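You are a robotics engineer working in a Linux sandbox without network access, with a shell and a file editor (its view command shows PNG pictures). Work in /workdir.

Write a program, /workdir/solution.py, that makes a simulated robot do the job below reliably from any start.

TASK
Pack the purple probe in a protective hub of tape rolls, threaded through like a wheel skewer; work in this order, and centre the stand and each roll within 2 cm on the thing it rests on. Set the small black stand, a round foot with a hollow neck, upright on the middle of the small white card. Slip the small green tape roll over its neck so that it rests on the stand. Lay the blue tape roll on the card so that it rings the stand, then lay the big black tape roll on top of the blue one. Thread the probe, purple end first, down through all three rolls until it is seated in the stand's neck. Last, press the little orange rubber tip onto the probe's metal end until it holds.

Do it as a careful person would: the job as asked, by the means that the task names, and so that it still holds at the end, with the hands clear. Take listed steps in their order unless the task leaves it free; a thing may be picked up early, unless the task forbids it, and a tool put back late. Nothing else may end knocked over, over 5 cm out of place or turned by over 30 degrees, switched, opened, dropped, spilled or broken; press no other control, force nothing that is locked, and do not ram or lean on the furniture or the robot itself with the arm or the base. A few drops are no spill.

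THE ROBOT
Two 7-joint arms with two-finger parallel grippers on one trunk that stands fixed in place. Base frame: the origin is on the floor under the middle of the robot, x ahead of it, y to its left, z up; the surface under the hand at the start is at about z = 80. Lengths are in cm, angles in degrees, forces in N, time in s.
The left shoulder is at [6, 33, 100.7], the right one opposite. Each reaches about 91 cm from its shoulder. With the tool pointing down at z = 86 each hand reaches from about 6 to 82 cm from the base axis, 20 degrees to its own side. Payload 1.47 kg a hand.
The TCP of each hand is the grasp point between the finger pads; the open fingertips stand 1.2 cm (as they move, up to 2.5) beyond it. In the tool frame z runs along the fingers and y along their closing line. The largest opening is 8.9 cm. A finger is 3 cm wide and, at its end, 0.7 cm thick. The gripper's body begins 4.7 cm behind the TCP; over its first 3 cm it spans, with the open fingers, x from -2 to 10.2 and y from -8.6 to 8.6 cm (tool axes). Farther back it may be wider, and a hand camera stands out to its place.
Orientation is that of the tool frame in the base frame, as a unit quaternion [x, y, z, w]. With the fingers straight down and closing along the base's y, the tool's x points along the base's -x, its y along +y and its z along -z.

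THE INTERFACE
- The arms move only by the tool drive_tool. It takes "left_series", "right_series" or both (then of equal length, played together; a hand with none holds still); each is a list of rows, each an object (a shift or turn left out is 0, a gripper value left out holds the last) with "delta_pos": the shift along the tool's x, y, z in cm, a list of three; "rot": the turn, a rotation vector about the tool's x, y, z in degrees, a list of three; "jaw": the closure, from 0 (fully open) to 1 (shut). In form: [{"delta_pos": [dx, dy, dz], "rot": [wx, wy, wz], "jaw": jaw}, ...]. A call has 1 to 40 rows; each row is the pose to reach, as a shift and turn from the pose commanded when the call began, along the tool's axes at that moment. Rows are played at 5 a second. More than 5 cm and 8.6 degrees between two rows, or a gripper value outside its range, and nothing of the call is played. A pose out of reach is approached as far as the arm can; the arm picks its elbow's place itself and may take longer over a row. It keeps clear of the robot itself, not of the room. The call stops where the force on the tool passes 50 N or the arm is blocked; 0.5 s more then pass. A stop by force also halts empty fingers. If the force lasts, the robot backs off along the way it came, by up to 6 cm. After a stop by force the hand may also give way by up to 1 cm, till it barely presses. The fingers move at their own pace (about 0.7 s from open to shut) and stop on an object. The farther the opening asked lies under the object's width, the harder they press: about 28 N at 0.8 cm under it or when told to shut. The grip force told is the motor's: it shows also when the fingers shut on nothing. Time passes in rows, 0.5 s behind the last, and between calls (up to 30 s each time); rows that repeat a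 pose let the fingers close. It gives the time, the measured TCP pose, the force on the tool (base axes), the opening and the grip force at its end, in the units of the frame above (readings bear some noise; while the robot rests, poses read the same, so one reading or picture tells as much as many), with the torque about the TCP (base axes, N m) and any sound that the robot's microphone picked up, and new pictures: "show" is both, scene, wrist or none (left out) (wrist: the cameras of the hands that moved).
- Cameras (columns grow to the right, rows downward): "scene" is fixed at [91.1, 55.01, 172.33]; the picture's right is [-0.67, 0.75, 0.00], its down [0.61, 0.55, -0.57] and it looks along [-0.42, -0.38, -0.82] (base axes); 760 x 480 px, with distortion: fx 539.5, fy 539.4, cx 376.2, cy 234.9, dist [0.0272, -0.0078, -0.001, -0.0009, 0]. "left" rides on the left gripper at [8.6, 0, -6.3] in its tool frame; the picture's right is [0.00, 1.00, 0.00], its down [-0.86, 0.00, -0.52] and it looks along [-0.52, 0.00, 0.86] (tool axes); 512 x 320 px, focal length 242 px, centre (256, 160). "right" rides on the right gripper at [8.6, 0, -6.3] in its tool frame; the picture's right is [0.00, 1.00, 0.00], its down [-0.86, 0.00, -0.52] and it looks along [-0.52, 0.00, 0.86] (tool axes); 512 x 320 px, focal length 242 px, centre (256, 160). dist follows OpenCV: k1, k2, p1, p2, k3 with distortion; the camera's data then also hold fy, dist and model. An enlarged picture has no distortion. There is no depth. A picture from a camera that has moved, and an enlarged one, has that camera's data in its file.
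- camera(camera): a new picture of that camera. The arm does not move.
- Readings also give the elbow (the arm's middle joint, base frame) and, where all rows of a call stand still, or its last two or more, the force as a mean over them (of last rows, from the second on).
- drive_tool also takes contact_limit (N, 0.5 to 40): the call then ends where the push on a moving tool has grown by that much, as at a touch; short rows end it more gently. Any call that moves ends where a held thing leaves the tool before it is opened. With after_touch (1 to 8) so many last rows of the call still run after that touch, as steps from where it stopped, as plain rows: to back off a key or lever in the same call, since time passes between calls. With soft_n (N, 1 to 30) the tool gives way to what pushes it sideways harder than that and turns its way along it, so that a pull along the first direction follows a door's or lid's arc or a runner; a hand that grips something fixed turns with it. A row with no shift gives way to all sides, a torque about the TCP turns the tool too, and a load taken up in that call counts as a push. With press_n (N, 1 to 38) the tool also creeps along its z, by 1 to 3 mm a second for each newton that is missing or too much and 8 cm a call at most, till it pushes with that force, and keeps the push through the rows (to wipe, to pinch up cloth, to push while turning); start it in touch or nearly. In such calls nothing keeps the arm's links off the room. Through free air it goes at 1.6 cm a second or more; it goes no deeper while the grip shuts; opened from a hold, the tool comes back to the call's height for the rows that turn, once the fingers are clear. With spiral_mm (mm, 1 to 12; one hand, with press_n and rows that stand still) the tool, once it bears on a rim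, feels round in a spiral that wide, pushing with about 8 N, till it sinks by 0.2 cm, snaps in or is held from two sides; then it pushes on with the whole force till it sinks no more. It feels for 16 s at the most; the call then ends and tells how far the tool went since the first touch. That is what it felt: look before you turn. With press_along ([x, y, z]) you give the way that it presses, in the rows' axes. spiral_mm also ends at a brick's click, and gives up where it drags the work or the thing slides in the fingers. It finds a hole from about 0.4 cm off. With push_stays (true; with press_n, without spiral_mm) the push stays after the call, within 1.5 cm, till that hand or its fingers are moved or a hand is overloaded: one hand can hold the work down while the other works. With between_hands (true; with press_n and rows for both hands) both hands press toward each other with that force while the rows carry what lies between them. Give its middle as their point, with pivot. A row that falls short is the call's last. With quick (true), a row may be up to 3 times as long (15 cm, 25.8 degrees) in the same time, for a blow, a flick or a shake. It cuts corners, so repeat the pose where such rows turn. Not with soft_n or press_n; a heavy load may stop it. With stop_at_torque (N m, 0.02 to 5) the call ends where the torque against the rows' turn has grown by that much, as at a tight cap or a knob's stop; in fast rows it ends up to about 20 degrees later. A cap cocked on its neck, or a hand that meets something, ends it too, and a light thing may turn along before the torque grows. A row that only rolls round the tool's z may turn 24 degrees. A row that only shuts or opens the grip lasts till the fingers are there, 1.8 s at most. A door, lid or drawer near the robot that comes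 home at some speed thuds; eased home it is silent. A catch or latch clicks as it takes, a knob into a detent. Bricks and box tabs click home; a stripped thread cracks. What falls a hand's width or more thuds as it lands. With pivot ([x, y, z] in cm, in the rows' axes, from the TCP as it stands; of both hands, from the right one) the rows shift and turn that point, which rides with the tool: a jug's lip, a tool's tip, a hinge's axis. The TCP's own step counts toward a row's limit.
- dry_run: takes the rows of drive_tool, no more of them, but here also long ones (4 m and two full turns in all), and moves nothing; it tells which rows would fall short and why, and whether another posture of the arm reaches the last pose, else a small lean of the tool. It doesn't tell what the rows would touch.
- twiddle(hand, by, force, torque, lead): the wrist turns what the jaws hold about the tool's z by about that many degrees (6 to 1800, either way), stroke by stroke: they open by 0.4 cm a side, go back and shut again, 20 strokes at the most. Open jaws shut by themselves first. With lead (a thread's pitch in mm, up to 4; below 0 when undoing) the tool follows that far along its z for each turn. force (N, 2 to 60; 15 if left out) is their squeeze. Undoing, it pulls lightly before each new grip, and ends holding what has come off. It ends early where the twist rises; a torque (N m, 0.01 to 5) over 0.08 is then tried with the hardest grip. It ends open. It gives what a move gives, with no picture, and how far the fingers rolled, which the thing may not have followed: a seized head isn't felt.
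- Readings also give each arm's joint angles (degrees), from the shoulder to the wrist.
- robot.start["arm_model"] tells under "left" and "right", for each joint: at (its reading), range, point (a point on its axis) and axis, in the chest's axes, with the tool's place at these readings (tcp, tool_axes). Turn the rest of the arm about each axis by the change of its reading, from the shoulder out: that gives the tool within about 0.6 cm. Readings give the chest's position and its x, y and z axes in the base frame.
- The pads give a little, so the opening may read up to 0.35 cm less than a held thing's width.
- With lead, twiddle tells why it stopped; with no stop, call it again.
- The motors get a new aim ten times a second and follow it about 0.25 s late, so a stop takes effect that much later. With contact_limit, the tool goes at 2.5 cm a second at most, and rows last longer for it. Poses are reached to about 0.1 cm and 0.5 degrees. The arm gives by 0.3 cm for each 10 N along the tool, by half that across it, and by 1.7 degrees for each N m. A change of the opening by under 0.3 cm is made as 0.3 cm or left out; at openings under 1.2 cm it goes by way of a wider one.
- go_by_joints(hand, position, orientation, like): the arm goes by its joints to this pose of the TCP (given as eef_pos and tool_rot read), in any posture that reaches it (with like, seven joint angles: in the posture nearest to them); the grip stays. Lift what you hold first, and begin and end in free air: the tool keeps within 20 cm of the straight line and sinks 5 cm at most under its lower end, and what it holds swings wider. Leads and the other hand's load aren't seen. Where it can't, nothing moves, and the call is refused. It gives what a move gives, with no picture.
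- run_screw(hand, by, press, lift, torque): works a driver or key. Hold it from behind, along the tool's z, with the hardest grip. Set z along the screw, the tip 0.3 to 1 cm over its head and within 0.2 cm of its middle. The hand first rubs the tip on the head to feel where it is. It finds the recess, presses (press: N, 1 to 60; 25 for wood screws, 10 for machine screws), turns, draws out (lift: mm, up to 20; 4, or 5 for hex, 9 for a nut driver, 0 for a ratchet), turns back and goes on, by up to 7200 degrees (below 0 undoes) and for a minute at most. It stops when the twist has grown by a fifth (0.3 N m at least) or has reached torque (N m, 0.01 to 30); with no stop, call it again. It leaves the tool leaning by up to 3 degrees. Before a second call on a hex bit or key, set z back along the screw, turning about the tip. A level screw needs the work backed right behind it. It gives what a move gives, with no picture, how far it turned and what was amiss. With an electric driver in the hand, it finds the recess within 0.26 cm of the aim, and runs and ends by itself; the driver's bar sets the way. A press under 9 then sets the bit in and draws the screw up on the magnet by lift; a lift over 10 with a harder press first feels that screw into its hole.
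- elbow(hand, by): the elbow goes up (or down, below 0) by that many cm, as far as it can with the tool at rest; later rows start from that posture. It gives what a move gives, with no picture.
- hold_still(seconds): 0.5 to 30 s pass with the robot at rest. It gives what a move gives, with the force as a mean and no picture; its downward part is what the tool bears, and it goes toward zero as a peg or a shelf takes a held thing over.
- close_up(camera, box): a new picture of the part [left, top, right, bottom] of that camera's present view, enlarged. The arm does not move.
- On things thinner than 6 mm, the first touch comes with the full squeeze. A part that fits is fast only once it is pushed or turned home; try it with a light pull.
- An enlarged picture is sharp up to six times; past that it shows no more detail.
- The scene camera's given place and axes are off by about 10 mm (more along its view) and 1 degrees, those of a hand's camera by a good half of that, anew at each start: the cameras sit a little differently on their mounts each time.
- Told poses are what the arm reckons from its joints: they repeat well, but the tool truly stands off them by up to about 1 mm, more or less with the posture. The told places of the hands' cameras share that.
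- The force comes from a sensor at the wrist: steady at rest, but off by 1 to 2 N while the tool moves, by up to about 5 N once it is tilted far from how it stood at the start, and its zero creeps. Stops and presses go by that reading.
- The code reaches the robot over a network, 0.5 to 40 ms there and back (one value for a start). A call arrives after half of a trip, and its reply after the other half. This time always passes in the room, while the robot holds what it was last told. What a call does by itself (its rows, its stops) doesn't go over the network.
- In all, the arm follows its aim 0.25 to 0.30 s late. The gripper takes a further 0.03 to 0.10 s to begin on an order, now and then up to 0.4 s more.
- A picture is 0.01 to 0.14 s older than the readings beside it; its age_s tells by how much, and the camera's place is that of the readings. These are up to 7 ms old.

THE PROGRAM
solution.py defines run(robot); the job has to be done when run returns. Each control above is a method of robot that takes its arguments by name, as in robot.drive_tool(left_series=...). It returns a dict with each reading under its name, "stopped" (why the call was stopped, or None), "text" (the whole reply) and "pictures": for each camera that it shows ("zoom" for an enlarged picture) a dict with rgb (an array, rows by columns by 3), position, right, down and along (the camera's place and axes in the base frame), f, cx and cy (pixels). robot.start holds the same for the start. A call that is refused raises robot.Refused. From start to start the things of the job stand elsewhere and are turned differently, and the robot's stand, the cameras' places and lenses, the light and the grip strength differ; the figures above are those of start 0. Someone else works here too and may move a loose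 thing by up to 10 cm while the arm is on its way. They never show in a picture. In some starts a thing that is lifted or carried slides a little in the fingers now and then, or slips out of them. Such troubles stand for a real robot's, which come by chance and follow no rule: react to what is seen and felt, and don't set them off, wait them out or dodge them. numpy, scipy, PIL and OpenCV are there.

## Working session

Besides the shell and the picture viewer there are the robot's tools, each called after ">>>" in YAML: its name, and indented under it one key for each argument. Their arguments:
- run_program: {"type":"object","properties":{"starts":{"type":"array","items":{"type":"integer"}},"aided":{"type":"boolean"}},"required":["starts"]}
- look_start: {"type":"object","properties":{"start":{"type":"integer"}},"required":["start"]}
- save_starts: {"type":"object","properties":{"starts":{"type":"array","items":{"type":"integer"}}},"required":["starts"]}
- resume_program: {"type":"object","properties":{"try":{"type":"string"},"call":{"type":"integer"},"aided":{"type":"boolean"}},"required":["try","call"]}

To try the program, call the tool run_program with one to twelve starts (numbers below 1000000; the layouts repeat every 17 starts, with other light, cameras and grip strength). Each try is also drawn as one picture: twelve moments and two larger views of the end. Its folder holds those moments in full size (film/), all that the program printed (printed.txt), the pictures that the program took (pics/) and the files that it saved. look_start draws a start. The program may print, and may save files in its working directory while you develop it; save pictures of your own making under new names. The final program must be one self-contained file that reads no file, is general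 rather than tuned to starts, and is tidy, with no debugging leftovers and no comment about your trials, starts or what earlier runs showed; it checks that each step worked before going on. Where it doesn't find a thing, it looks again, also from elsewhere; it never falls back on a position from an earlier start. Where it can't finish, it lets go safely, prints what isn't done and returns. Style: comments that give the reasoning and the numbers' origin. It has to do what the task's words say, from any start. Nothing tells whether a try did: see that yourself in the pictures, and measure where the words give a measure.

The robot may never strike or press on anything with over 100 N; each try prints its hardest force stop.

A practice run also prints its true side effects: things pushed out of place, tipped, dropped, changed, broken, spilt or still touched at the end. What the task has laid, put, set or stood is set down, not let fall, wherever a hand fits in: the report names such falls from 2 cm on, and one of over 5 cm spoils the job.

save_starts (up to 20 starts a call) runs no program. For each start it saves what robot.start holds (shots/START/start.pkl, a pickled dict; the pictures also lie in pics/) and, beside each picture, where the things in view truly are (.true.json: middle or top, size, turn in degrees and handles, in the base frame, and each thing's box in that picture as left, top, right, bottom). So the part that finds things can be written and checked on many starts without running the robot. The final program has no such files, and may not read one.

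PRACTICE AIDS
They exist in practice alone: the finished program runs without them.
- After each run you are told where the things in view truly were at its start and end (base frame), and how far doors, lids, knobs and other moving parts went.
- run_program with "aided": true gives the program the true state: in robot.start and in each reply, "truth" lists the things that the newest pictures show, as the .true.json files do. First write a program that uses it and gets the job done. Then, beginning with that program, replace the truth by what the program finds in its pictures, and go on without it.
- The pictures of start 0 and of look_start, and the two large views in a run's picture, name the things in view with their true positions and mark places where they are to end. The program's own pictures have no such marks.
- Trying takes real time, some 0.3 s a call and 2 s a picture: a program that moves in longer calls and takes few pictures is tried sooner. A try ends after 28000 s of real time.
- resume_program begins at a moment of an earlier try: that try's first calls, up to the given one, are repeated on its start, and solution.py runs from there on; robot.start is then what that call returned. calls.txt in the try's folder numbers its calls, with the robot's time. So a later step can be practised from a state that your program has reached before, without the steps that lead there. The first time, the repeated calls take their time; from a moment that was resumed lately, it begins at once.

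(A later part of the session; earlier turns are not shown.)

View /workdir/pics/a.png

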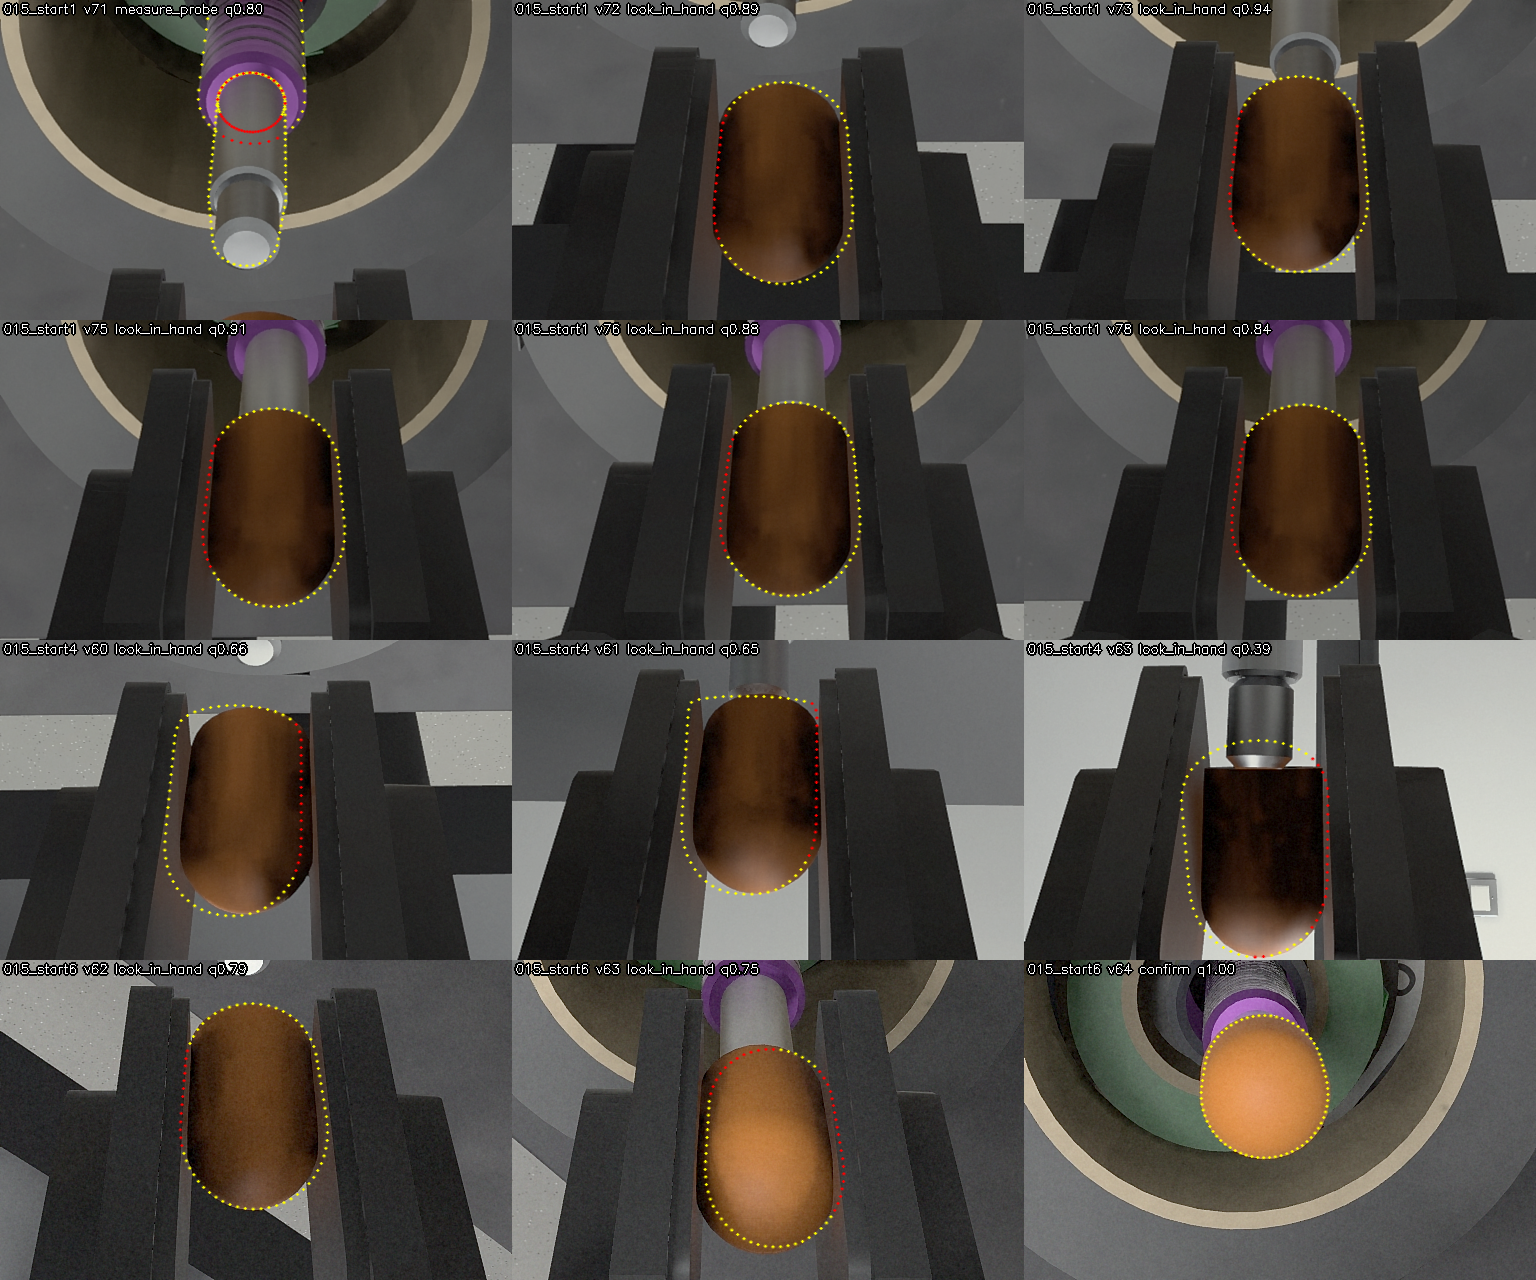

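```bash
cd /workdir; wc -l dev/src/*; cat dev/src/a_geometry.py dev/src/b_things.py
```

```text
  119 dev/src/a_geometry.py
  122 dev/src/b_things.py
  155 dev/src/c_vision.py
   86 dev/src/d_spot.py
  222 dev/src/e_arm.py
  227 dev/src/f_cell.py
  328 dev/src/g_job.py
 1259 total
"""Pack the touch probe in a hub of tape rolls.

Every thing is found by fitting its outline to camera pictures. Each step of the job is a loop:
look, take the thing, look at it in the fingers, measure where it goes, set it down by feel, and
look whether it is there. Lengths are in cm, angles in degrees, forces in N.
"""
from itertools import product

import cv2
import numpy as np
from scipy.optimize import least_squares
from scipy.spatial.transform import Rotation

# ---------------------------------------------------------------------------- geometry

X, Y, UP = np.eye(3)
TOOL_DOWN = np.diag([-1.0, 1.0, -1.0])


def rot(vector):
    return cv2.Rodrigues(np.radians(np.asarray(vector, float)))[0]


def rotvec(R):
    return Rotation.from_matrix(R).as_rotvec(degrees=True)


def norm(v):
    return np.linalg.norm(v, axis=-1)


def unit(v):
    return v / np.maximum(norm(v), 1e-9)[..., None]


def wrap(angle):
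    return (angle + 180) % 360 - 180


def heading(v):
    return np.degrees(np.arctan2(v[1], v[0]))


def angle(a, b):
    return np.degrees(np.arctan2(norm(np.cross(a, b)), a @ b))


def swing(a, b):
    """The shortest turn that takes direction a to direction b."""
    return rot(unit(np.cross(a, b)) * angle(a, b))


def attitude(yaw, tilt=0.0):
    """Fingers down, then tilted about their closing line; above 0 the camera comes out on top."""
    return rot([0, 0, yaw]) @ TOOL_DOWN @ rot([0, tilt, 0])


def yaw_and_lean(R):
    """Split a tool orientation into attitude(yaw) and the rotation vector that follows it."""
    plumb = swing(R[:, 2], -UP) @ R
    return heading(plumb[:, 1]) - 90, rotvec(plumb.T @ R)


class Pose:
    """A place and an orientation. A thing's pose has its origin under it and z along its axis."""

    def __init__(self, p=(0, 0, 0), R=np.eye(3)):
        self.p, self.R = np.array(p, float), R

    def __matmul__(self, other):
        return Pose(self.to_world(other.p), self.R @ other.R)

    def __add__(self, shift):
        return Pose(self.p + shift, self.R)

    @property
    def axis(self):
        return self.R[:, 2]

    @property
    def inverse(self):
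        return Pose(-self.p @ self.R, self.R.T)

    def along(self, distance):
        return self.p + distance * self.axis

    def to_world(self, points):
        return points @ self.R.T + self.p

    def to_local(self, points):
        return (points - self.p) @ self.R


def laid_flat(pose, z):
    """The pose set upright on level z."""
    return Pose([*pose.p[:2], z], rot([0, 0, heading(pose.R[:, 0])]))


class Solid:
    """Boxes (two corners) and tubes about z (bottom, top, inner and outer radius) in one frame."""

    def __init__(self, boxes=(), tubes=()):
        self.boxes, self.tubes = [np.array(box, float) for box in boxes], tubes

    def distance(self, points):
        """How far each point lies outside; below 0 inside."""
        r, h = np.hypot(points[..., 0], points[..., 1]), points[..., 2]
        gaps = [np.maximum(low - points, points - high) for low, high in self.boxes]
        gaps += [np.stack([np.maximum(h0 - h, h - h1), np.maximum(r0 - r if r0 else -r1, r - r1)], -1)
                 for h0, h1, r0, r1 in self.tubes]
        return np.min([norm(np.maximum(g, 0)) + np.minimum(g.max(-1), 0) for g in gaps], axis=0)


def turned(profile, count=64):
    """Points on the circles of a turned part, from (height, radius) pairs."""
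    a = np.linspace(0, 2 * np.pi, count, endpoint=False)
    return np.vstack([np.c_[r * np.cos(a), r * np.sin(a), np.full(count, h)] for h, r in profile])


# ---------------------------------------------------------------------------- the things

# What stands out at an outline, from white-balanced red, green and blue. The glossy purple barrel
# darkens toward its edges, so its shade is a ratio.
SHADES = {
    "light": lambda r, g, b: (r + g + b) / 3,
    "dark": lambda r, g, b: -(r + g + b) / 3,
    "core": lambda r, g, b: r,
    "hole": lambda r, g, b: -r,
    "green": lambda r, g, b: g - (r + b) / 2,
    "blue": lambda r, g, b: b - r,
    "purple": lambda r, g, b: 50 * np.tanh(6 * (np.minimum(r, b) - g) / (r + g + b + 30)),
    "bare": lambda r, g, b: -SHADES["purple"](r, g, b),
    "orange": lambda r, g, b: r - np.maximum(g, b),
}

# Hues that mark a thing from afar, as ratios, so that they hold in any brightness.
HUES = {
    "purple": lambda r, g, b: np.minimum(r, b) > 1.25 * g + 4,
    "orange": lambda r, g, b: (r > 1.35 * g + 4) & (g > 1.25 * b),
    "red": lambda r, g, b: (r > 2 * g + 10) & (g < 1.25 * b + 5),
}


BARREL = 9.2  # length of the probe's purple part


class Outline:
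    """The convex hull of some points of a thing, as it appears in a picture.

    That shade is higher inside it; with the shade None it may be lighter or darker than what is
    around it. Below the height `root` it merges with the next part and shows no edge. An outline
    that is often faint has a `weight` under 1.
    """

    def __init__(self, points, shade, root=-1.0, weight=1.0):
        self.points, self.shade, self.root, self.weight = points, shade, root, weight


class Grip:
    """How a thing is taken: the pads meet it `height` up its axis and `offset` beside it, where it
    is `width` thick. The fingers come at it opened to `opening`, at one of the `tilts`."""

    def __init__(self, height, width, opening, offset=0.0, tilts=(0,)):
        self.height, self.width, self.opening, self.offset, self.tilts = height, width, opening, offset, tilts


class Thing:
    """A thing's shape, and where it was last seen.

    Each ring is (radius, shade, weight): a circle on its top by which it is picked out from afar.
    """

    def __init__(self, name, solid, outlines, rings=(), grip=None):
        self.name, self.solid, self.outlines, self.rings, self.grip = name, solid, outlines, rings, grip
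        self.points = np.vstack([outline.points for outline in outlines])
        self.height = self.points[:, 2].max()
        self.radius = norm(self.points[:, :2]).max()
        self.skin = turned([(h, r) for h0, h1, _, r in solid.tubes
                            for h in np.linspace(h0, h1, int(h1 - h0) + 2)], 20) if solid.tubes else None
        self.pose = None

    def middle(self, pose=None):
        return (pose or self.pose).along(self.height / 2)

    def top(self):
        return self.pose.along(self.height)


def tape_roll(name, height, bore, radius, shade, grip):
    core = bore + 0.31
    outlines = [Outline(turned([(height, bore)]), "hole"), Outline(turned([(height, core)]), "core"),
                Outline(turned([(0, radius), (height, radius)]), shade)]
    # Only the want of blue outside its core tells the black roll from the blue one.
    tape = [(radius, shade, 1), (core, shade, -1)] if shade else [(core, "blue", 1)]
    return Thing(name, Solid(tubes=[(0, height, bore, radius)]), outlines,
                 [(bore, "hole", 1), (core, "core", 1)] + tape, grip)


def make_things():
    """The sizes were measured on the parts; the card is a 5 x 3 inch index card."""
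    corners = np.array([[x, y, 0.1] for x in (-6.36, 6.36) for y in (-3.82, 3.82)])
    card = Thing("card", Solid(boxes=[[(-6.35, -3.81, 0), (6.35, 3.81, 0.1)]]), [Outline(corners, "light")])
    # The stand may be near the turntable or at arm's length, so the hand may lean in to it.
    stand = Thing("stand", Solid(tubes=[(0, 1.0, 0, 3.4), (1.0, 5.5, 1.0, 1.35)]),
                  [Outline(turned([(5.5, 0.99)]), "dark"),
                   Outline(turned([(1.4, 1.34), (5.42, 1.34), (5.5, 1.26)]), None, root=1.5),
                   Outline(turned([(0, 3.39), (1.03, 3.39)]), None)],
                  [(1.0, "dark", 1)], Grip(4.0, 2.7, 5.5, tilts=(0, -15, -25, -35)))
    green = tape_roll("green roll", 1.9, 1.72, 3.1, "green", Grip(1.65, 6.2, 8.9))
    # The big rolls are wider than the hand opens and are taken by the wall. The blue one is held
    # by its upper 0.7 cm only, since the inner finger can go no lower than the green roll's top.
    blue = tape_roll("blue roll", 2.5, 3.79, 5.6, "blue", Grip(2.95, 2.05, 4.0, offset=4.55))
    black = tape_roll("black roll", 4.8, 3.78, 5.75, None, Grip(3.45, 2.2, 4.2, offset=4.6))
    # The probe is held high on its barrel, which keeps the fingers over the rolls once it is seated.
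    probe = Thing("probe", Solid(tubes=[(0, BARREL, 0, 0.8), (BARREL, 11.8, 0, 0.5), (11.8, 12.8, 0, 0.4)]),
                  [Outline(turned([(0, 0.72), (0.08, 0.795), (BARREL - 0.15, 0.795), (BARREL, 0.65)]), "purple"),
                   Outline(turned([(BARREL, 0.5)]), "bare", weight=0.5),
                   Outline(turned([(BARREL, 0.5), (11.75, 0.5), (12.68, 0.4), (12.8, 0.28)]), None,
                           root=BARREL + 0.1, weight=0.4)],
                  grip=Grip(8.1, 1.6, 4.0, tilts=(65, 50, 35)))
    dome = [(1.38 + 0.78 * np.sin(a), 0.1 + 0.7 * np.cos(a)) for a in np.linspace(0, np.pi / 2, 10)]
    tip = Thing("rubber tip", Solid(tubes=[(0, 1.6, 0, 0.8), (1.6, 2.15, 0, 0.3)]),
                [Outline(turned([(0, 0.78), (0.09, 0.8)] + dome), "orange")], grip=Grip(1.5, 1.55, 3.5))
    return card, stand, green, blue, black, probe, tip


# What is built onto the bench, measured from the point of the bench top under the red stop knob:
# the knob, its control box, the turntable with its frame and test piece, the meter, the weights,
# the sample bars, and whatever stands farther back.
KNOB_HEIGHT = 8.6
FIXTURES = [
    (Solid(tubes=[(0, 9.6, 0, 2.2)],
           boxes=[[(-7.8, -3.4, 0), (9.2, 21.6, 6.0)], [(-3, 3, 0), (9.2, 21.6, 7.2)],
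                  [(3.7, -35, 0), (20, -15, 1.5)], [(7.5, -31, 0), (18, -19, 17)],
                  [(-8.3, -69.5, 0), (7, -48.9, 6.0)], [(-5.5, -68, 0), (7, -50, 7.2)],
                  [(-8, -98, 0), (-2.5, -74.5, 7.5)], [(-7, 27.5, 0), (3, 62, 4.5)],
                  [(18, -120, 0), (60, 80, 40)]]), Pose()),
    (Solid(tubes=[(9.8, 12, 0, 11.2)]), Pose([11.1, -24.9, 0])),
]
```

```bash
cd /workdir; cat dev/src/c_vision.py dev/src/d_spot.py
```

```text
# ---------------------------------------------------------------------------- seeing


def white_balance(rgb):
    """Gains that make the picture's commonest hue, the grey of bench and floor, neutral."""
    pixels = rgb.reshape(-1, 3).astype(np.float32)
    pixels = pixels[(pixels.min(1) > 25) & (pixels.max(1) < 200)]
    return 1 / np.median(pixels / pixels.mean(1, keepdims=True), axis=0)


class Camera:
    """A pinhole camera, whose frame has the picture's right, down and along as axes.

    `blockers` are the solids that may hide things from it, each with its pose.
    """

    def __init__(self, pose, picture, blockers=()):
        self.pose, self.blockers = pose, blockers
        self.focal = picture["f"]
        self.centre = np.array([picture["cx"], picture["cy"]]) - 0.5
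        self.size = np.array(picture["rgb"].shape[1::-1])

    def project(self, points):
        local = self.pose.to_local(points)
        return self.centre + self.focal * local[..., :2] / np.maximum(local[..., 2:], 0.5)

    def scale(self, points):
        """Pixels per cm at these points."""
        return self.focal / np.maximum(self.pose.to_local(points)[..., 2], 0.5)

    def rays(self, pixels):
        flat = (pixels - self.centre) / self.focal
        return np.concatenate([flat, np.ones_like(flat[..., :1])], -1) @ self.pose.R.T

    def on_level(self, pixels, z):
        rays = self.rays(pixels)
        return self.pose.p + rays * (z - self.pose.p[2]) / np.minimum(rays[..., 2:], -1e-3)

    def shows(self, points, thing, pose):
        """Which of these points of a thing at that pose lie in the picture with nothing in front."""
        pixels = self.project(points)
        steps = np.geomspace(0.1, 0.8 * norm(self.pose.p - points[0]), 60)[:, None]
        sight = points[:, None] + unit(self.pose.p - points)[:, None] * steps
        shown = np.all((pixels > 3) & (pixels < self.size - 4), axis=-1)
        shown &= thing.solid.distance(pose.to_local(sight)).min(1) > -0.06
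        for solid, place in self.blockers:
            if solid is not thing.solid:
                shown &= solid.distance(place.to_local(sight)).min(1) > 0.03
        return shown


def told_pose(picture):
    axes = np.column_stack([picture[name] for name in ("right", "down", "along")])
    return Pose(picture["position"], Rotation.from_matrix(axes).as_matrix())


class View(Camera):
    """A picture with its camera; `mount` is where the camera truly is, seen from its told pose."""

    def __init__(self, picture, gains, mount=Pose(), blockers=()):
        self.told = told_pose(picture)
        super().__init__(self.told @ mount, picture, blockers)
        self.rgb = picture["rgb"].astype(np.float32) * gains
        self.shades = {}

    def shade(self, name):
        """That shade over the whole picture, and the grain of its slope."""
        if name not in self.shades:
            image = cv2.GaussianBlur(SHADES[name](*cv2.split(self.rgb)), (0, 0), 0.8)
            self.shades[name] = image, 0.15 + 1.5 * np.median(np.abs(np.diff(image)))
        return self.shades[name]


def sample(image, pixels):
    return cv2.remap(image, pixels.astype(np.float32), None, cv2.INTER_LINEAR,
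                     borderMode=cv2.BORDER_REPLICATE)


def trace(view, points, count=72):
    """Places spread evenly round the hull of the points as seen, and its outward normals."""
    hull = points[cv2.convexHull(view.project(points).astype(np.float32), returnPoints=False)[:, 0]]
    hull = np.vstack([hull, hull[:1]])
    steps = np.diff(view.project(hull), axis=0)
    run = np.r_[0, np.cumsum(norm(steps))]
    at = (np.arange(count) + 0.5) * run[-1] / count
    side = np.clip(np.searchsorted(run, at) - 1, 0, max(len(steps) - 1, 0))
    places = np.column_stack([np.interp(at, run, coordinate) for coordinate in hull.T])
    return places, unit(steps[side])[:, ::-1] * [1, -1]


def find_edges(thing, pose, view, reach):
    """Look up to `reach` to both sides of the thing's outlines for the steepest edge.

    Gives, for each place that is in view: the place, the normal of the plane through the camera
    and the edge, the pixels per cm there, how far the edge stands out of the grain (0 to 1), and
    the outline's weight.
    """
    found = []
    for outline in thing.outlines:
        places, normals = trace(view, pose.to_world(outline.points))
        shown = view.shows(places, thing, pose) & (pose.to_local(places)[:, 2] > outline.root)
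        if not shown.any():
            continue
        places, normals = places[shown], normals[shown]
        image, grain = view.shade(outline.shade or "light")
        pixels, scale, tangents = view.project(places), view.scale(places), normals[:, ::-1] * [1, -1]
        step = np.maximum(reach * scale / 14, 0.25)
        offsets = np.arange(-15, 16) * step[:, None]
        lines = pixels[:, None] + offsets[..., None] * normals[:, None]
        profile = np.mean([sample(image, lines + k * tangents[:, None]) for k in (-1.5, 0, 1.5)], axis=0)
        fall = (profile[:, :-2] - profile[:, 2:]) / np.minimum(2 * step, 2)[:, None]
        fall = np.maximum(fall, 0) if outline.shade else np.abs(fall)
        peak = np.argmax(fall * np.hanning(41)[6:-6], axis=1)[:, None]
        near = np.abs(np.arange(29) - peak) * step[:, None] <= np.maximum(step, 1.5)[:, None]
        height = np.take_along_axis(fall, peak, 1)
        crest = np.maximum(fall - 0.5 * height, 0) * near + 1e-9
        edge = pixels + normals * ((crest * offsets[:, 1:-1]).sum(1) / crest.sum(1))[:, None]
        planes = unit(np.cross(view.rays(edge), view.rays(edge + tangents)))
        clear = np.clip(height[:, 0] / grain / 2 - 0.75, 0, 1)
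        found.append((places, planes, scale, clear, np.full(len(places), outline.weight)))
    return [np.concatenate(part) for part in zip(*found)] or [np.zeros((0, 3))] * 2 + [np.zeros(0)] * 3


def fit(thing, seed, views, slack, reach=0.6, axes=np.eye(3)):
    """Move the thing from the seed pose till its outlines lie on the edges in the views.

    `slack` tells how far the seed may be off: three shifts and three turns about `axes`. Gives the
    pose, and the share of the outline in view that has an edge on it.
    """
    basis = np.kron(np.eye(2), axes) * np.r_[slack[:3], np.radians(slack[3:])]
    pivot, change, pose = thing.middle(seed), np.zeros(6), seed
    for width in np.geomspace(reach, 0.1, 6):
        edges = [find_edges(thing, pose, view, width) for view in views]
        places, planes, scale, clear, weight = (np.concatenate(part) for part in zip(*edges))
        if len(places) < 15 * len(views):
            return seed, 0.0
        eyes = np.concatenate([np.tile(view.pose.p, (len(e[0]), 1)) for view, e in zip(views, edges)])
        misses = np.sum(planes * (places - eyes), axis=1)
        slopes = np.c_[planes, np.cross(places - thing.middle(pose), planes)] @ basis
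        misses -= slopes @ change
        tolerance = np.maximum(0.3 * width, 0.8 / scale)
        # Neighbouring places err together, so each counts as if it were 0.4 mm and a pixel off.
        trust = weight * clear / (0.04 ** 2 + 1 / scale ** 2)
        for _ in range(4):
            weights = trust / (1 + ((misses + slopes @ change) / tolerance) ** 2) ** 2
            change = -np.linalg.solve(slopes.T * weights @ slopes + np.eye(6), slopes.T * weights @ misses)
        motion = basis @ change
        turn = rot(np.degrees(motion[3:]))
        pose = Pose(pivot + motion[:3] + turn @ (seed.p - pivot), turn @ seed.R)
    on_edge = np.abs(misses + slopes @ change) < np.maximum(0.06, 1 / scale)
    if norm(change) > 4:
        return seed, 0.0
    return pose, float(np.average(clear * on_edge, weights=weight))


def level_grid(low, high, z, cell):
    xs, ys = np.meshgrid(np.arange(low[0], high[0], cell), np.arange(low[1], high[1], cell))
    return np.dstack([xs, ys, np.full_like(xs, z)])


def from_above(view, shade, grid):
    """A shade redrawn on a level grid, with grain 0 and no slope where the picture doesn't reach."""
    pixels = view.project(grid)
    inside = np.all((pixels > 0) & (pixels < view.size - 1), axis=-1)
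    if not inside.any():
        return np.zeros(inside.shape, np.float32), inside
    spacing = norm(grid[0, 1] - grid[0, 0]) * np.median(view.scale(grid[inside]))
    return sample(cv2.GaussianBlur(view.shade(shade)[0], (0, 0), 0.35 * spacing), pixels), inside


def ring_seeds(thing, view, low, high, z):
    """Upright poses on level z where the slopes of the picture point the way of the thing's rings."""
    cell = 0.2
    grid = level_grid(low - thing.radius, high + thing.radius, z + thing.height, cell)
    score = 0
    for radius, shade, weight in thing.rings:
        image, inside = from_above(view, shade, grid)
        down_y, down_x = -np.array(np.gradient(image)) * inside
        steepness = np.hypot(down_x, down_y) + 1.5
        reach = int(radius / cell) + 2
        dy, dx = np.mgrid[-reach:reach + 1, -reach:reach + 1]
        band = np.maximum(1 - np.abs(np.hypot(dx, dy) - radius / cell), 0)
        band /= band.sum() * np.maximum(np.hypot(dx, dy), 1)
        score += weight * (cv2.filter2D(down_x / steepness, -1, band * dx)
                           + cv2.filter2D(down_y / steepness, -1, band * dy))
    peaks = (score == cv2.dilate(score, np.ones((11, 11)))) & (score > 0.25)
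    places = grid[peaks][np.argsort(-score[peaks])]
    return [Pose(p - thing.height * UP) for p in places if np.all((p[:2] > low) & (p[:2] < high))]


def patches(view, hue, z, least, most):
    """Patches of that hue with an area between the bounds, as points on level z, largest first."""
    mask = HUES[hue](*cv2.split(cv2.GaussianBlur(view.rgb, (0, 0), 0.8))).astype(np.uint8)
    count, labels = cv2.connectedComponents(cv2.morphologyEx(mask, cv2.MORPH_CLOSE, np.ones((3, 3))))
    found = []
    for label in np.flatnonzero(np.bincount(labels.ravel(), minlength=count)[1:] > 12) + 1:
        points = view.on_level(np.argwhere(labels == label)[:, ::-1], z)
        area = np.sum(view.scale(points) ** -2.0)
        if least < area < most:
            found.append((area, points))
    return [points for _, points in sorted(found, key=lambda item: -item[0])]


def lying(middle, direction, thing):
    axis = rot([0, 0, direction]) @ X
    return Pose(middle - thing.height / 2 * axis, swing(UP, axis))


def probe_seeds(probe, view, z):
    """The probe lying along each purple patch, either way round, with a barrel end at a patch end."""
    seeds = []
    for points in patches(view, "purple", z + probe.radius, 3, 30):
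        middle = points.mean(0)
        line = np.linalg.svd(points - middle, full_matrices=False)[2][0]
        for axis in (line, -line):
            ends = np.percentile((points - middle) @ axis, [0.5, 99.5])
            seeds.append(lying(middle + (ends.mean() + (probe.height - BARREL) / 2) * axis, heading(axis), probe))
    return seeds


def tip_seeds(tip, view, z):
    return [Pose(points.mean(0) - UP) for points in patches(view, "orange", z + 1, 1, 5)]


def card_seeds(view, low, high, z):
    """Light rectangles of the card's size. The higher cuts part it from the floor behind it."""
    cell = 0.2
    grid = level_grid(low - 8, high + 8, z, cell)
    image, inside = from_above(view, "light", grid)
    seeds = []
    for cut in np.linspace(*np.percentile(image[inside], [20, 99.8]), 7)[2:-1] if inside.any() else []:
        white = (inside & (image > cut)).astype(np.uint8)
        for contour in cv2.findContours(white, cv2.RETR_EXTERNAL, cv2.CHAIN_APPROX_NONE)[0]:
            middle, (length, width), turn = cv2.minAreaRect(contour)
            if length < width:
                length, width, turn = width, length, turn + 90
            if abs(length * cell - 12.7) < 1.2 and abs(width * cell - 7.6) < 1.2:
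                seeds.append(Pose(grid[0, 0] + cell * np.r_[middle, 0], rot([0, 0, turn])))
    return seeds
```

```bash
cd /workdir; cat dev/src/e_arm.py dev/src/f_cell.py
```

```text
# ---------------------------------------------------------------------------- the arms

OPEN = 8.9  # the largest opening


class Setback(Exception):
    """An attempt came to nothing; a fresh look may put it right."""


def finger_reach(width):
    """How far the fingertips stand beyond the TCP; the linkage draws them back as it opens."""
    return np.interp(width, [1.8, 2.7, 4.4, 6.2, 7.6, OPEN], [2.5, 2.47, 2.37, 2.05, 1.7, 1.22])


def finger_boxes(width):
    """Pad, rib, link and knuckle of both fingers, in the tool frame."""
    y, z = width / 2, finger_reach(width)
    parts = [(y + 0.7, z - 0.8, z), (y + 1.3, z - 4.3, z - 0.8), (y + 3, z - 6.3, z - 3.8),
             (min(y + 5.3, 8.8), -10, z - 6.3)]
    return [[(-1.5, min(side * y, side * back), z0), (1.5, max(side * y, side * back), z1)]
            for back, z0, z1 in parts for side in (1, -1)]


# Palm, motor housing, cable box and camera, in the tool frame.
BODY_BOXES = [[(-2.4, -5.3, -8), (2.4, 5.3, -4.7)], [(-4, -5.3, -24), (4, 5.3, -8)],
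              [(-5.8, -1.5, -12.8), (-3.3, 1.5, -8.2)], [(2, -2.5, -10), (11.2, 2.5, -5)]]


def hand_skin(width):
    """Points about 1.5 cm apart on the surface of the hand."""
    skin = []
    for low, high in np.array(finger_boxes(width) + BODY_BOXES):
        lines = [np.linspace(a, b, int((b - a) // 1.8) + 2) for a, b in zip(low, high)]
        grid = np.stack(np.meshgrid(*lines), -1).reshape(-1, 3)
        skin.append(grid[np.any((grid == low) | (grid == high), axis=1)])
    return np.vstack(skin)


def between(start, goal, step, long_way=False):
    """Poses along a straight line, at most `step` and 7 degrees apart (a row allows 5 and 8.6)."""
    (yaw, lean), (goal_yaw, goal_lean) = yaw_and_lean(start.R), yaw_and_lean(goal.R)
    turn = wrap(goal_yaw - yaw)
    turn -= 360 * np.sign(turn) * long_way
    count = int(max(norm(goal.p - start.p) / step, np.hypot(turn, norm(goal_lean - lean)) / 7)) + 1
    return [Pose(start.p + t * (goal.p - start.p), attitude(yaw + t * turn) @ rot(lean + t * (goal_lean - lean)))
            for t in np.arange(1, count + 1) / count]


class Arm:
    """One arm with its gripper and its camera."""

    def __init__(self, job, name):
        self.job, self.name, self.side = job, name, 1 if name == "left" else -1
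        start = job.robot.start
        model, chest = start["arm_model"][name], np.array(start["chest position"])
        self.model_angles, self.limits = np.array(model["at"]), np.array(model["range"])
        self.model_points, self.model_axes = np.array(model["point"]) + chest, unit(np.array(model["axis"]))
        self.model_tool = Pose(model["tcp"] + chest, Rotation.from_matrix(np.transpose(model["tool_axes"])).as_matrix())
        self.lens = start["pictures"][name]
        self.gains = white_balance(self.lens["rgb"])
        self.camera_seat = self.pose.inverse @ told_pose(self.lens)
        self.mount = Pose()
        self.load = None  # the thing in the fingers
        self.grip = None  # its pose in the tool frame

    def reading(self, name):
        return np.array(self.job.reply[f"{self.name}_{name}"], float)

    @property
    def pose(self):
        return Pose(self.reading("eef_pos"), Rotation.from_quat(self.reading("tool_rot")).as_matrix())

    @property
    def width(self):
        return float(self.reading("width"))

    # -- kinematics

    def forward(self, joints):
        """The tool's pose at these joint angles, and its motion per radian of each joint."""
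        carried, points, axes = Pose(), [], []
        for point, axis, change in zip(self.model_points, self.model_axes, joints - self.model_angles):
            points.append(carried.to_world(point))
            axes.append(carried.R @ axis)
            turn = rot(axis * change)
            carried = carried @ Pose(point - turn @ point, turn)
        tool = carried @ self.model_tool
        return tool, np.c_[np.cross(axes, tool.p - np.array(points)), 20 * np.array(axes)].T

    def solve(self, pose, joints, free=range(7)):
        """The joint angles that reach the pose by the least change from these, or None.

        With all joints free this is how the arm itself follows rows.
        """
        joints, free = np.array(joints, float), list(free)
        for _ in range(25):
            tool, slopes = self.forward(joints)
            miss = np.r_[pose.p - tool.p, 20 * cv2.Rodrigues(pose.R @ tool.R.T)[0].ravel()]
            if norm(miss) < 0.15:
                return joints
            slopes = slopes[:, free]
            change = np.degrees(np.linalg.solve(slopes.T @ slopes + np.eye(len(free)), slopes.T @ miss))
            joints[free] += change * min(1, 25 / np.abs(change).max())
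        return None

    def posture(self, pose):
        """The joint angles that reach the pose with the elbow up (third joint at 0), or None."""
        bearing = heading(pose.along(-25) - self.model_points[0])
        roll = self.side * (yaw_and_lean(pose.R)[0] - bearing) - 180
        joints = self.solve(pose, [-self.side * bearing, 0, 0, 100, 0, 80, roll], free=[0, 1, 3, 4, 5, 6])
        return None if joints is None else wrap(joints)

    def strain(self, joints):
        """0 for an easy posture. It grows as the elbow straightens or folds tight, as the wrist
        straightens, and toward the ends of the joints' ranges."""
        if joints is None or np.any(np.abs(joints - self.limits.mean(1)) > np.diff(self.limits)[:, 0] / 2 - 3):
            return np.inf
        excess = [(55 - joints[3]) / 15, (joints[3] - 145) / 20, (35 - joints[5]) / 25, (joints[5] - 150) / 15,
                  (abs(joints[4]) - 100) / 40, (abs(joints[6]) - 125) / 25]
        return float(np.sum(np.maximum(excess, 0) ** 2))

    def follow(self, path, joints=None):
        """The joint angles in which these rows would end, or None if the arm can't keep to them."""
        joints = self.reading("joint angles") if joints is None else joints
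        for pose in path:
            joints = self.solve(pose, joints)
            if self.strain(joints) == np.inf:
                return None
        return joints

    # -- moving

    def drive(self, path, **options):
        """Play these poses as rows. Tells whether that went through without a stop."""
        for first in range(0, len(path), 40):
            base = self.pose.inverse
            rows = [{"delta_pos": (base @ pose).p.tolist(), "rot": rotvec((base @ pose).R).tolist()}
                    for pose in path[first:first + 40]]
            self.job.reply = self.job.robot.drive_tool(**{f"{self.name}_series": rows}, **options)
            self.check_load()
            if self.job.reply["stopped"]:
                return False
        return True

    def line(self, goal, step=1.5, **options):
        return self.drive(between(self.pose, goal, step), **options)

    def feel(self, goal, force):
        """Creep toward the goal till something pushes back that hard. Tells whether it did."""
        return not self.line(goal, step=0.25, contact_limit=force)

    def line_up(self, goal):
        """A move lands only to 0.1 cm but is read to 0.01, so go on till one lands close."""
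        self.line(goal)
        for _ in range(10):
            miss = goal.p - self.pose.p
            if norm(miss[:2]) < 0.04:
                break
            self.line(self.pose + 0.6 * miss)

    def press(self, force):
        """Push along the fingers with that force for two seconds."""
        self.drive([self.pose] * 10, press_n=force)

    def swing_to(self, goal):
        """Go by the joints, which also brings the elbow back up."""
        joints = self.posture(goal)
        like = {} if joints is None else {"like": joints.tolist()}
        try:
            self.job.reply = self.job.robot.go_by_joints(
                hand=self.name, position=goal.p.tolist(),
                orientation=Rotation.from_matrix(goal.R).as_quat().tolist(), **like)
        except self.job.robot.Refused as refusal:
            raise Setback(f"the {self.name} arm finds no way") from refusal
        self.check_load()

    def jaw(self, width):
        rows = [{"jaw": float(np.clip(1 - width / OPEN, 0, 1))}] * 2
        self.job.reply = self.job.robot.drive_tool(**{f"{self.name}_series": rows})

    def check_load(self):
        """Fingers that are told to shut close up as soon as their load is gone."""
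        if self.load and self.width < self.load.grip.width - 0.7:
            thing, self.load = self.load, None
            thing.pose = None
            self.job.lost_at = self.pose.p
            raise Setback(f"the {thing.name} slipped out of the fingers")

    # -- seeing

    def own_blockers(self, tool):
        fingers = [(Solid(boxes=finger_boxes(self.width)), tool)]
        return fingers + ([(self.load.solid, tool @ self.grip)] if self.load else [])

    def camera(self, tool):
        """The hand's camera as it would be with the tool at that pose."""
        return Camera(tool @ self.camera_seat @ self.mount, self.lens, self.own_blockers(tool) + self.job.solids())

    def aimed_at(self, point, R, distance, off_axis=25.0):
        """The tool pose that puts the point that far from the camera, and that many degrees from
        the fingers' direction. The picture's middle is at 31, and the fingers begin at 39."""
        return Pose(point - R @ (self.camera_seat.p + distance * rot([0, -off_axis, 0]) @ UP), R)

    def snap(self, points=None):
        """A picture, enlarged around these points if any are given."""
        camera, robot = self.camera(self.pose), self.job.robot
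        zoom = 1
        if points is not None:
            pixels = np.clip(camera.project(points), 0, camera.size)
            low, high = pixels.min(0), pixels.max(0)
            margin = 0.7 * camera.scale(points.mean(0))
            zoom = min(6, (camera.size / (high - low + 2 * margin)).min())
        if zoom < 1.2:
            picture = robot.camera(camera=self.name)["pictures"][self.name]
        else:
            size = camera.size / zoom
            corner = np.clip((low + high - size) / 2, 0, camera.size - size)
            box = np.r_[corner, corner + size].round().astype(int).tolist()
            picture = robot.close_up(camera=self.name, box=box)["pictures"]["zoom"]
        return View(picture, self.gains, self.mount, camera.blockers)


# ---------------------------------------------------------------------------- the work cell

# How far a first guess may be off (three shifts, three turns) for a thing that rests flat on a
# known level, and for one that may lie anyhow.
RESTING = [1.5, 1.5, 0.02, 0.05, 0.05, 6]
LOOSE = [1.5, 1.5, 1.5, 12, 12, 12]
SEEN = 0.6  # share of an outline that must lie on edges; chance gives about a third
BENCH_LOW, BENCH_HIGH = np.array([28.0, -70.0]), np.array([84.0, 70.0])  # what the hands can reach
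MARGIN = 1.5  # room kept to everything on the way


class Stuck(Exception):
    """The job can't go on."""


class Cell:
    """What is known of the bench, and the looking and moving that rest on it."""

    def __init__(self, robot):
        self.robot, self.reply = robot, robot.start
        self.things = make_things()
        self.card, self.stand, self.green, self.blue, self.black, self.probe, self.tip = self.things
        self.arms = self.left, self.right = Arm(self, "left"), Arm(self, "right")
        self.table = 80.0  # as told; the first camera calibration measures it
        self.fixtures = []
        self.lost_at = None

    # -- room

    def solids(self, skip=()):
        held = [arm.load for arm in self.arms]
        return self.fixtures + [(thing.solid, thing.pose) for thing in self.things
                                if thing.pose and thing not in held and thing not in skip]

    def room(self, points, skip=()):
        """The least distance of these points from the fixtures and the things; the card lies flat."""
        points = points[points[:, 2] < max(self.table + 20, points[:, 2].min() + 3)]
        return min([solid.distance(pose.to_local(points)).min()
                    for solid, pose in self.solids((self.card, *skip))], default=np.inf)

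    def skin(self, arm):
        skin = hand_skin(arm.width)
        return np.vstack([skin, arm.grip.to_world(arm.load.skin)]) if arm.load else skin

    def route(self, arm, goal):
        """Rows that go up, across and down, no higher than needed; None if the arm has no such way.

        Going across, an empty hand stays over anything that may be loose on the bench, and a load
        over the flat things. Near its ends the way may be as tight as the ends are.
        """
        start, skin = arm.pose, self.skin(arm)
        floor = self.table + (3.0 if arm.load else 7.0)
        ends = [(end.p, self.room(end.to_world(skin))) for end in (start, goal)]

        def roomy(pose):
            needed = min([MARGIN] + [room - 0.1 + 0.1 * norm(pose.p - p) for p, room in ends])
            return self.room(pose.to_world(skin)) >= needed

        short = norm(goal.p - start.p) < 6 and norm(rotvec(start.R.T @ goal.R)) < 20
        for height in min(start.p[2], goal.p[2]) + np.array([0, 1, 2, 3, 4.5, 6, 8, 10, 13, 16, 20]):
            over_start, over_goal = (end + max(height - end.p[2], 0) * UP for end in (start, goal))
            ways = []
            for long_way in (False, True):
                across = between(over_start, over_goal, 2.5, long_way)
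                path = [*between(start, over_start, 2)[:40 * (height > start.p[2])], *across,
                        *between(over_goal, goal, 2)[:40 * (height > goal.p[2])]]
                high = short or all(pose.to_world(skin)[:, 2].min() >= floor for pose in across[:-1])
                if high and all(map(roomy, path)) and arm.follow(path) is not None:
                    return path
        return None

    def park(self, arm):
        """Take the hand out to its own side, beside the bench's front edge."""
        rest = Pose([30, 48 * arm.side, 108], attitude(110 * arm.side))
        if norm(arm.pose.p - rest.p) > 2:
            self.rise(arm)
            arm.swing_to(rest)

    def rise(self, arm):
        """Up to where a move by the joints, which may sag 5 cm, stays clear of everything."""
        here = arm.pose
        if here.p[2] < self.table + 24:
            clear = Pose([min(here.p[0], 55), here.p[1], self.table + 26], here.R)
            arm.drive(self.route(arm, clear) or between(here, clear, 2))

    def travel(self, arm, goal):
        """Bring the hand to a pose in free air."""
        other = self.arms[arm is self.left]
        if other.side * (other.pose.p[1] - goal.p[1]) < 60:
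            self.park(other)
        path = self.route(arm, goal)
        if path is None:
            self.rise(arm)
            height = max(goal.p[2], self.table + 26)
            arm.swing_to(Pose([min(goal.p[0], 58), goal.p[1], height], goal.R))
            path = self.route(arm, goal)
        if path is None or not arm.drive(path) or norm(arm.pose.p - goal.p) > 1:
            raise Setback(f"the {arm.name} hand did not get where it should")

    # -- finding things

    def confirm(self, arm, thing, seed):
        """Measure the thing in a close picture if it is about where the seed says."""
        view = arm.snap(seed.to_world(thing.points))
        resting, loose = (fit(thing, seed, [view], slack) for slack in (RESTING, LOOSE))
        pose, share = loose if loose[1] > resting[1] + 0.12 else resting
        if share > SEEN:
            thing.pose = pose
        return share > SEEN

    def spot(self, arm, thing, view):
        """Pick the thing out of a wide picture, and confirm it."""
        if thing is self.card:
            seeds = card_seeds(view, BENCH_LOW, BENCH_HIGH, self.table)
        elif thing is self.probe:
            seeds = probe_seeds(thing, view, self.table)
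        elif thing is self.tip:
            seeds = tip_seeds(thing, view, self.table)
        else:
            seeds = [seed for seed in ring_seeds(thing, view, BENCH_LOW, BENCH_HIGH, self.table)
                     if view.shows(seed.to_world(thing.outlines[0].points), thing, seed).mean() > 0.5][:8]
        ranked = sorted((fit(thing, seed, [view], RESTING) for seed in seeds), key=lambda found: -found[1])
        return any(self.confirm(arm, thing, pose) for pose, share in ranked[:3] if share > 0.3)

    def look(self, arm, thing):
        """Measure the thing from where the hand is: where it was, or else anywhere in view."""
        return bool(thing.pose and self.confirm(arm, thing, thing.pose)) or self.spot(arm, thing, arm.snap())

    def lookouts(self, near=None):
        """Move a hand from one high view of the bench to the next, and yield it at each."""
        places = [(62, 22), (62, -22), (46, 0), (48, 42), (48, -42)]
        if near is not None:
            places = [np.clip(near[:2], (42, -50), (64, 50))] + sorted(places, key=lambda p: norm(p - near[:2]))
        for yaw, tilt, distance in ((180, 31, 38), (90, 15, 32), (270, 15, 32)):
            for x, y in places:
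                arm = self.left if y >= 0 else self.right
                pose = arm.aimed_at(np.array([x, y, self.table]), attitude(yaw, tilt), distance, off_axis=31)
                if arm.strain(arm.posture(pose)) < 4:
                    self.travel(arm, pose)
                    yield arm

    def search(self, thing, near=None):
        """Look all over the bench for a thing that isn't where it was."""
        thing.pose = None
        if not any(self.look(arm, thing) for arm in self.lookouts(near)):
            raise Stuck(f"the {thing.name} is nowhere to be seen")

    def find_fixtures(self, view):
        """Place the bench's fixtures by the stop knob, the only red disc 3 cm across."""
        for points in patches(view, "red", self.table + KNOB_HEIGHT, 6, 14):
            middle = points.mean(0)
            if norm(points - middle).max() < 2.4 and np.all(middle[:2] < BENCH_HIGH + 5):
                foot = middle - KNOB_HEIGHT * UP
                self.fixtures = [(solid, pose + foot) for solid, pose in FIXTURES]

    def survey(self):
        """Calibrate both cameras, then find the fixtures and every thing."""
        if not any(self.look(arm, self.card) for arm in self.arms):
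            self.search(self.card)
        self.calibrate(self.right, table_slack=0.1)
        self.calibrate(self.left, table_slack=0.01)
        for arm in self.lookouts():
            if not self.fixtures:
                self.find_fixtures(arm.snap())
            missing = [thing for thing in self.things if not thing.pose]
            if self.fixtures and missing:
                view = arm.snap()
                missing = [thing for thing in missing if not self.spot(arm, thing, view)]
            if self.fixtures and not missing:
                return
        if not self.fixtures:
            raise Stuck("the bench's fixtures could not be placed")

    # -- calibrating

    def card_edges(self, arm):
        """The card's edges in a picture, whatever the error of the camera's told pose."""
        view, slack = arm.snap(), [1, 1, 1, 2, 2, 2]
        for seed in [self.card.pose] + card_seeds(view, BENCH_LOW, BENCH_HIGH, self.table):
            pose, share = fit(self.card, fit(self.card, seed, [view], slack, reach=1.5)[0], [view], slack)
            if share > SEEN:
                if norm(pose.p - self.card.pose.p) > 3:
                    self.card.pose = laid_flat(pose, self.table)
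                places, planes, _, clear, _ = find_edges(self.card, pose, view, 0.15)
                true = (np.abs(np.sum(planes * (places - view.pose.p), axis=1)) < 0.06) & (clear > 0.9)
                return view.told, pose.to_local(places[true]), planes[true] @ view.pose.R
        return None

    def calibrate(self, arm, table_slack):
        """Find how the camera truly sits on the hand: so that it sees one card from every side.

        Turns about the upright give its place across the tool, tilts its place along the tool,
        and two heights part its direction from its place. The fingertips stay 9 cm up.
        """
        for _ in range(3):
            self.card.pose = laid_flat(self.card.pose, self.table)
            middle, sightings = self.card.pose.p, []
            easy_yaw = heading(middle - arm.model_points[0]) + 180
            for turn, tilt, height in ((-100, 0, 24), (-100, 25, 14), (-100, 0, 10), (0, 0, 10), (100, 0, 10),
                                       (100, 25, 14), (100, 0, 24)):
                R = attitude(easy_yaw + arm.side * turn, tilt)
                pose = Pose(middle - R[:, 2] * height, R)
                if arm.strain(arm.posture(pose)) < 4:
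                    self.travel(arm, pose)
                    sightings.append(self.card_edges(arm))
            sightings = [sighting for sighting in sightings if sighting]

            def unpack(x):
                return Pose(x[:3], rot(x[3:6])), Pose(self.card.pose.p + x[6:9], rot([0, 0, x[9]]) @ self.card.pose.R)

            def misses(x):
                mount, card = unpack(x)
                return np.concatenate([np.sum(planes * (told @ mount).to_local(card.to_world(places)), axis=1)
                                       for told, places, planes in sightings])

            # The mount is off by some 0.6 cm and 0.6 degrees. A picture's 70 places share the arm's
            # error of 0.05 cm, so each weighs a quarter.
            if len(sightings) >= 4:
                x = least_squares(lambda x: np.r_[misses(x) / 0.2, x[:6] / 0.6, x[8] / table_slack], np.zeros(10)).x
                if misses(x).std() < 0.07:
                    arm.mount, self.card.pose = unpack(x)
                    self.table = self.card.pose.p[2]
                    return
            self.search(self.card, middle)
        raise Stuck(f"the {arm.name} camera could not be calibrated")
```

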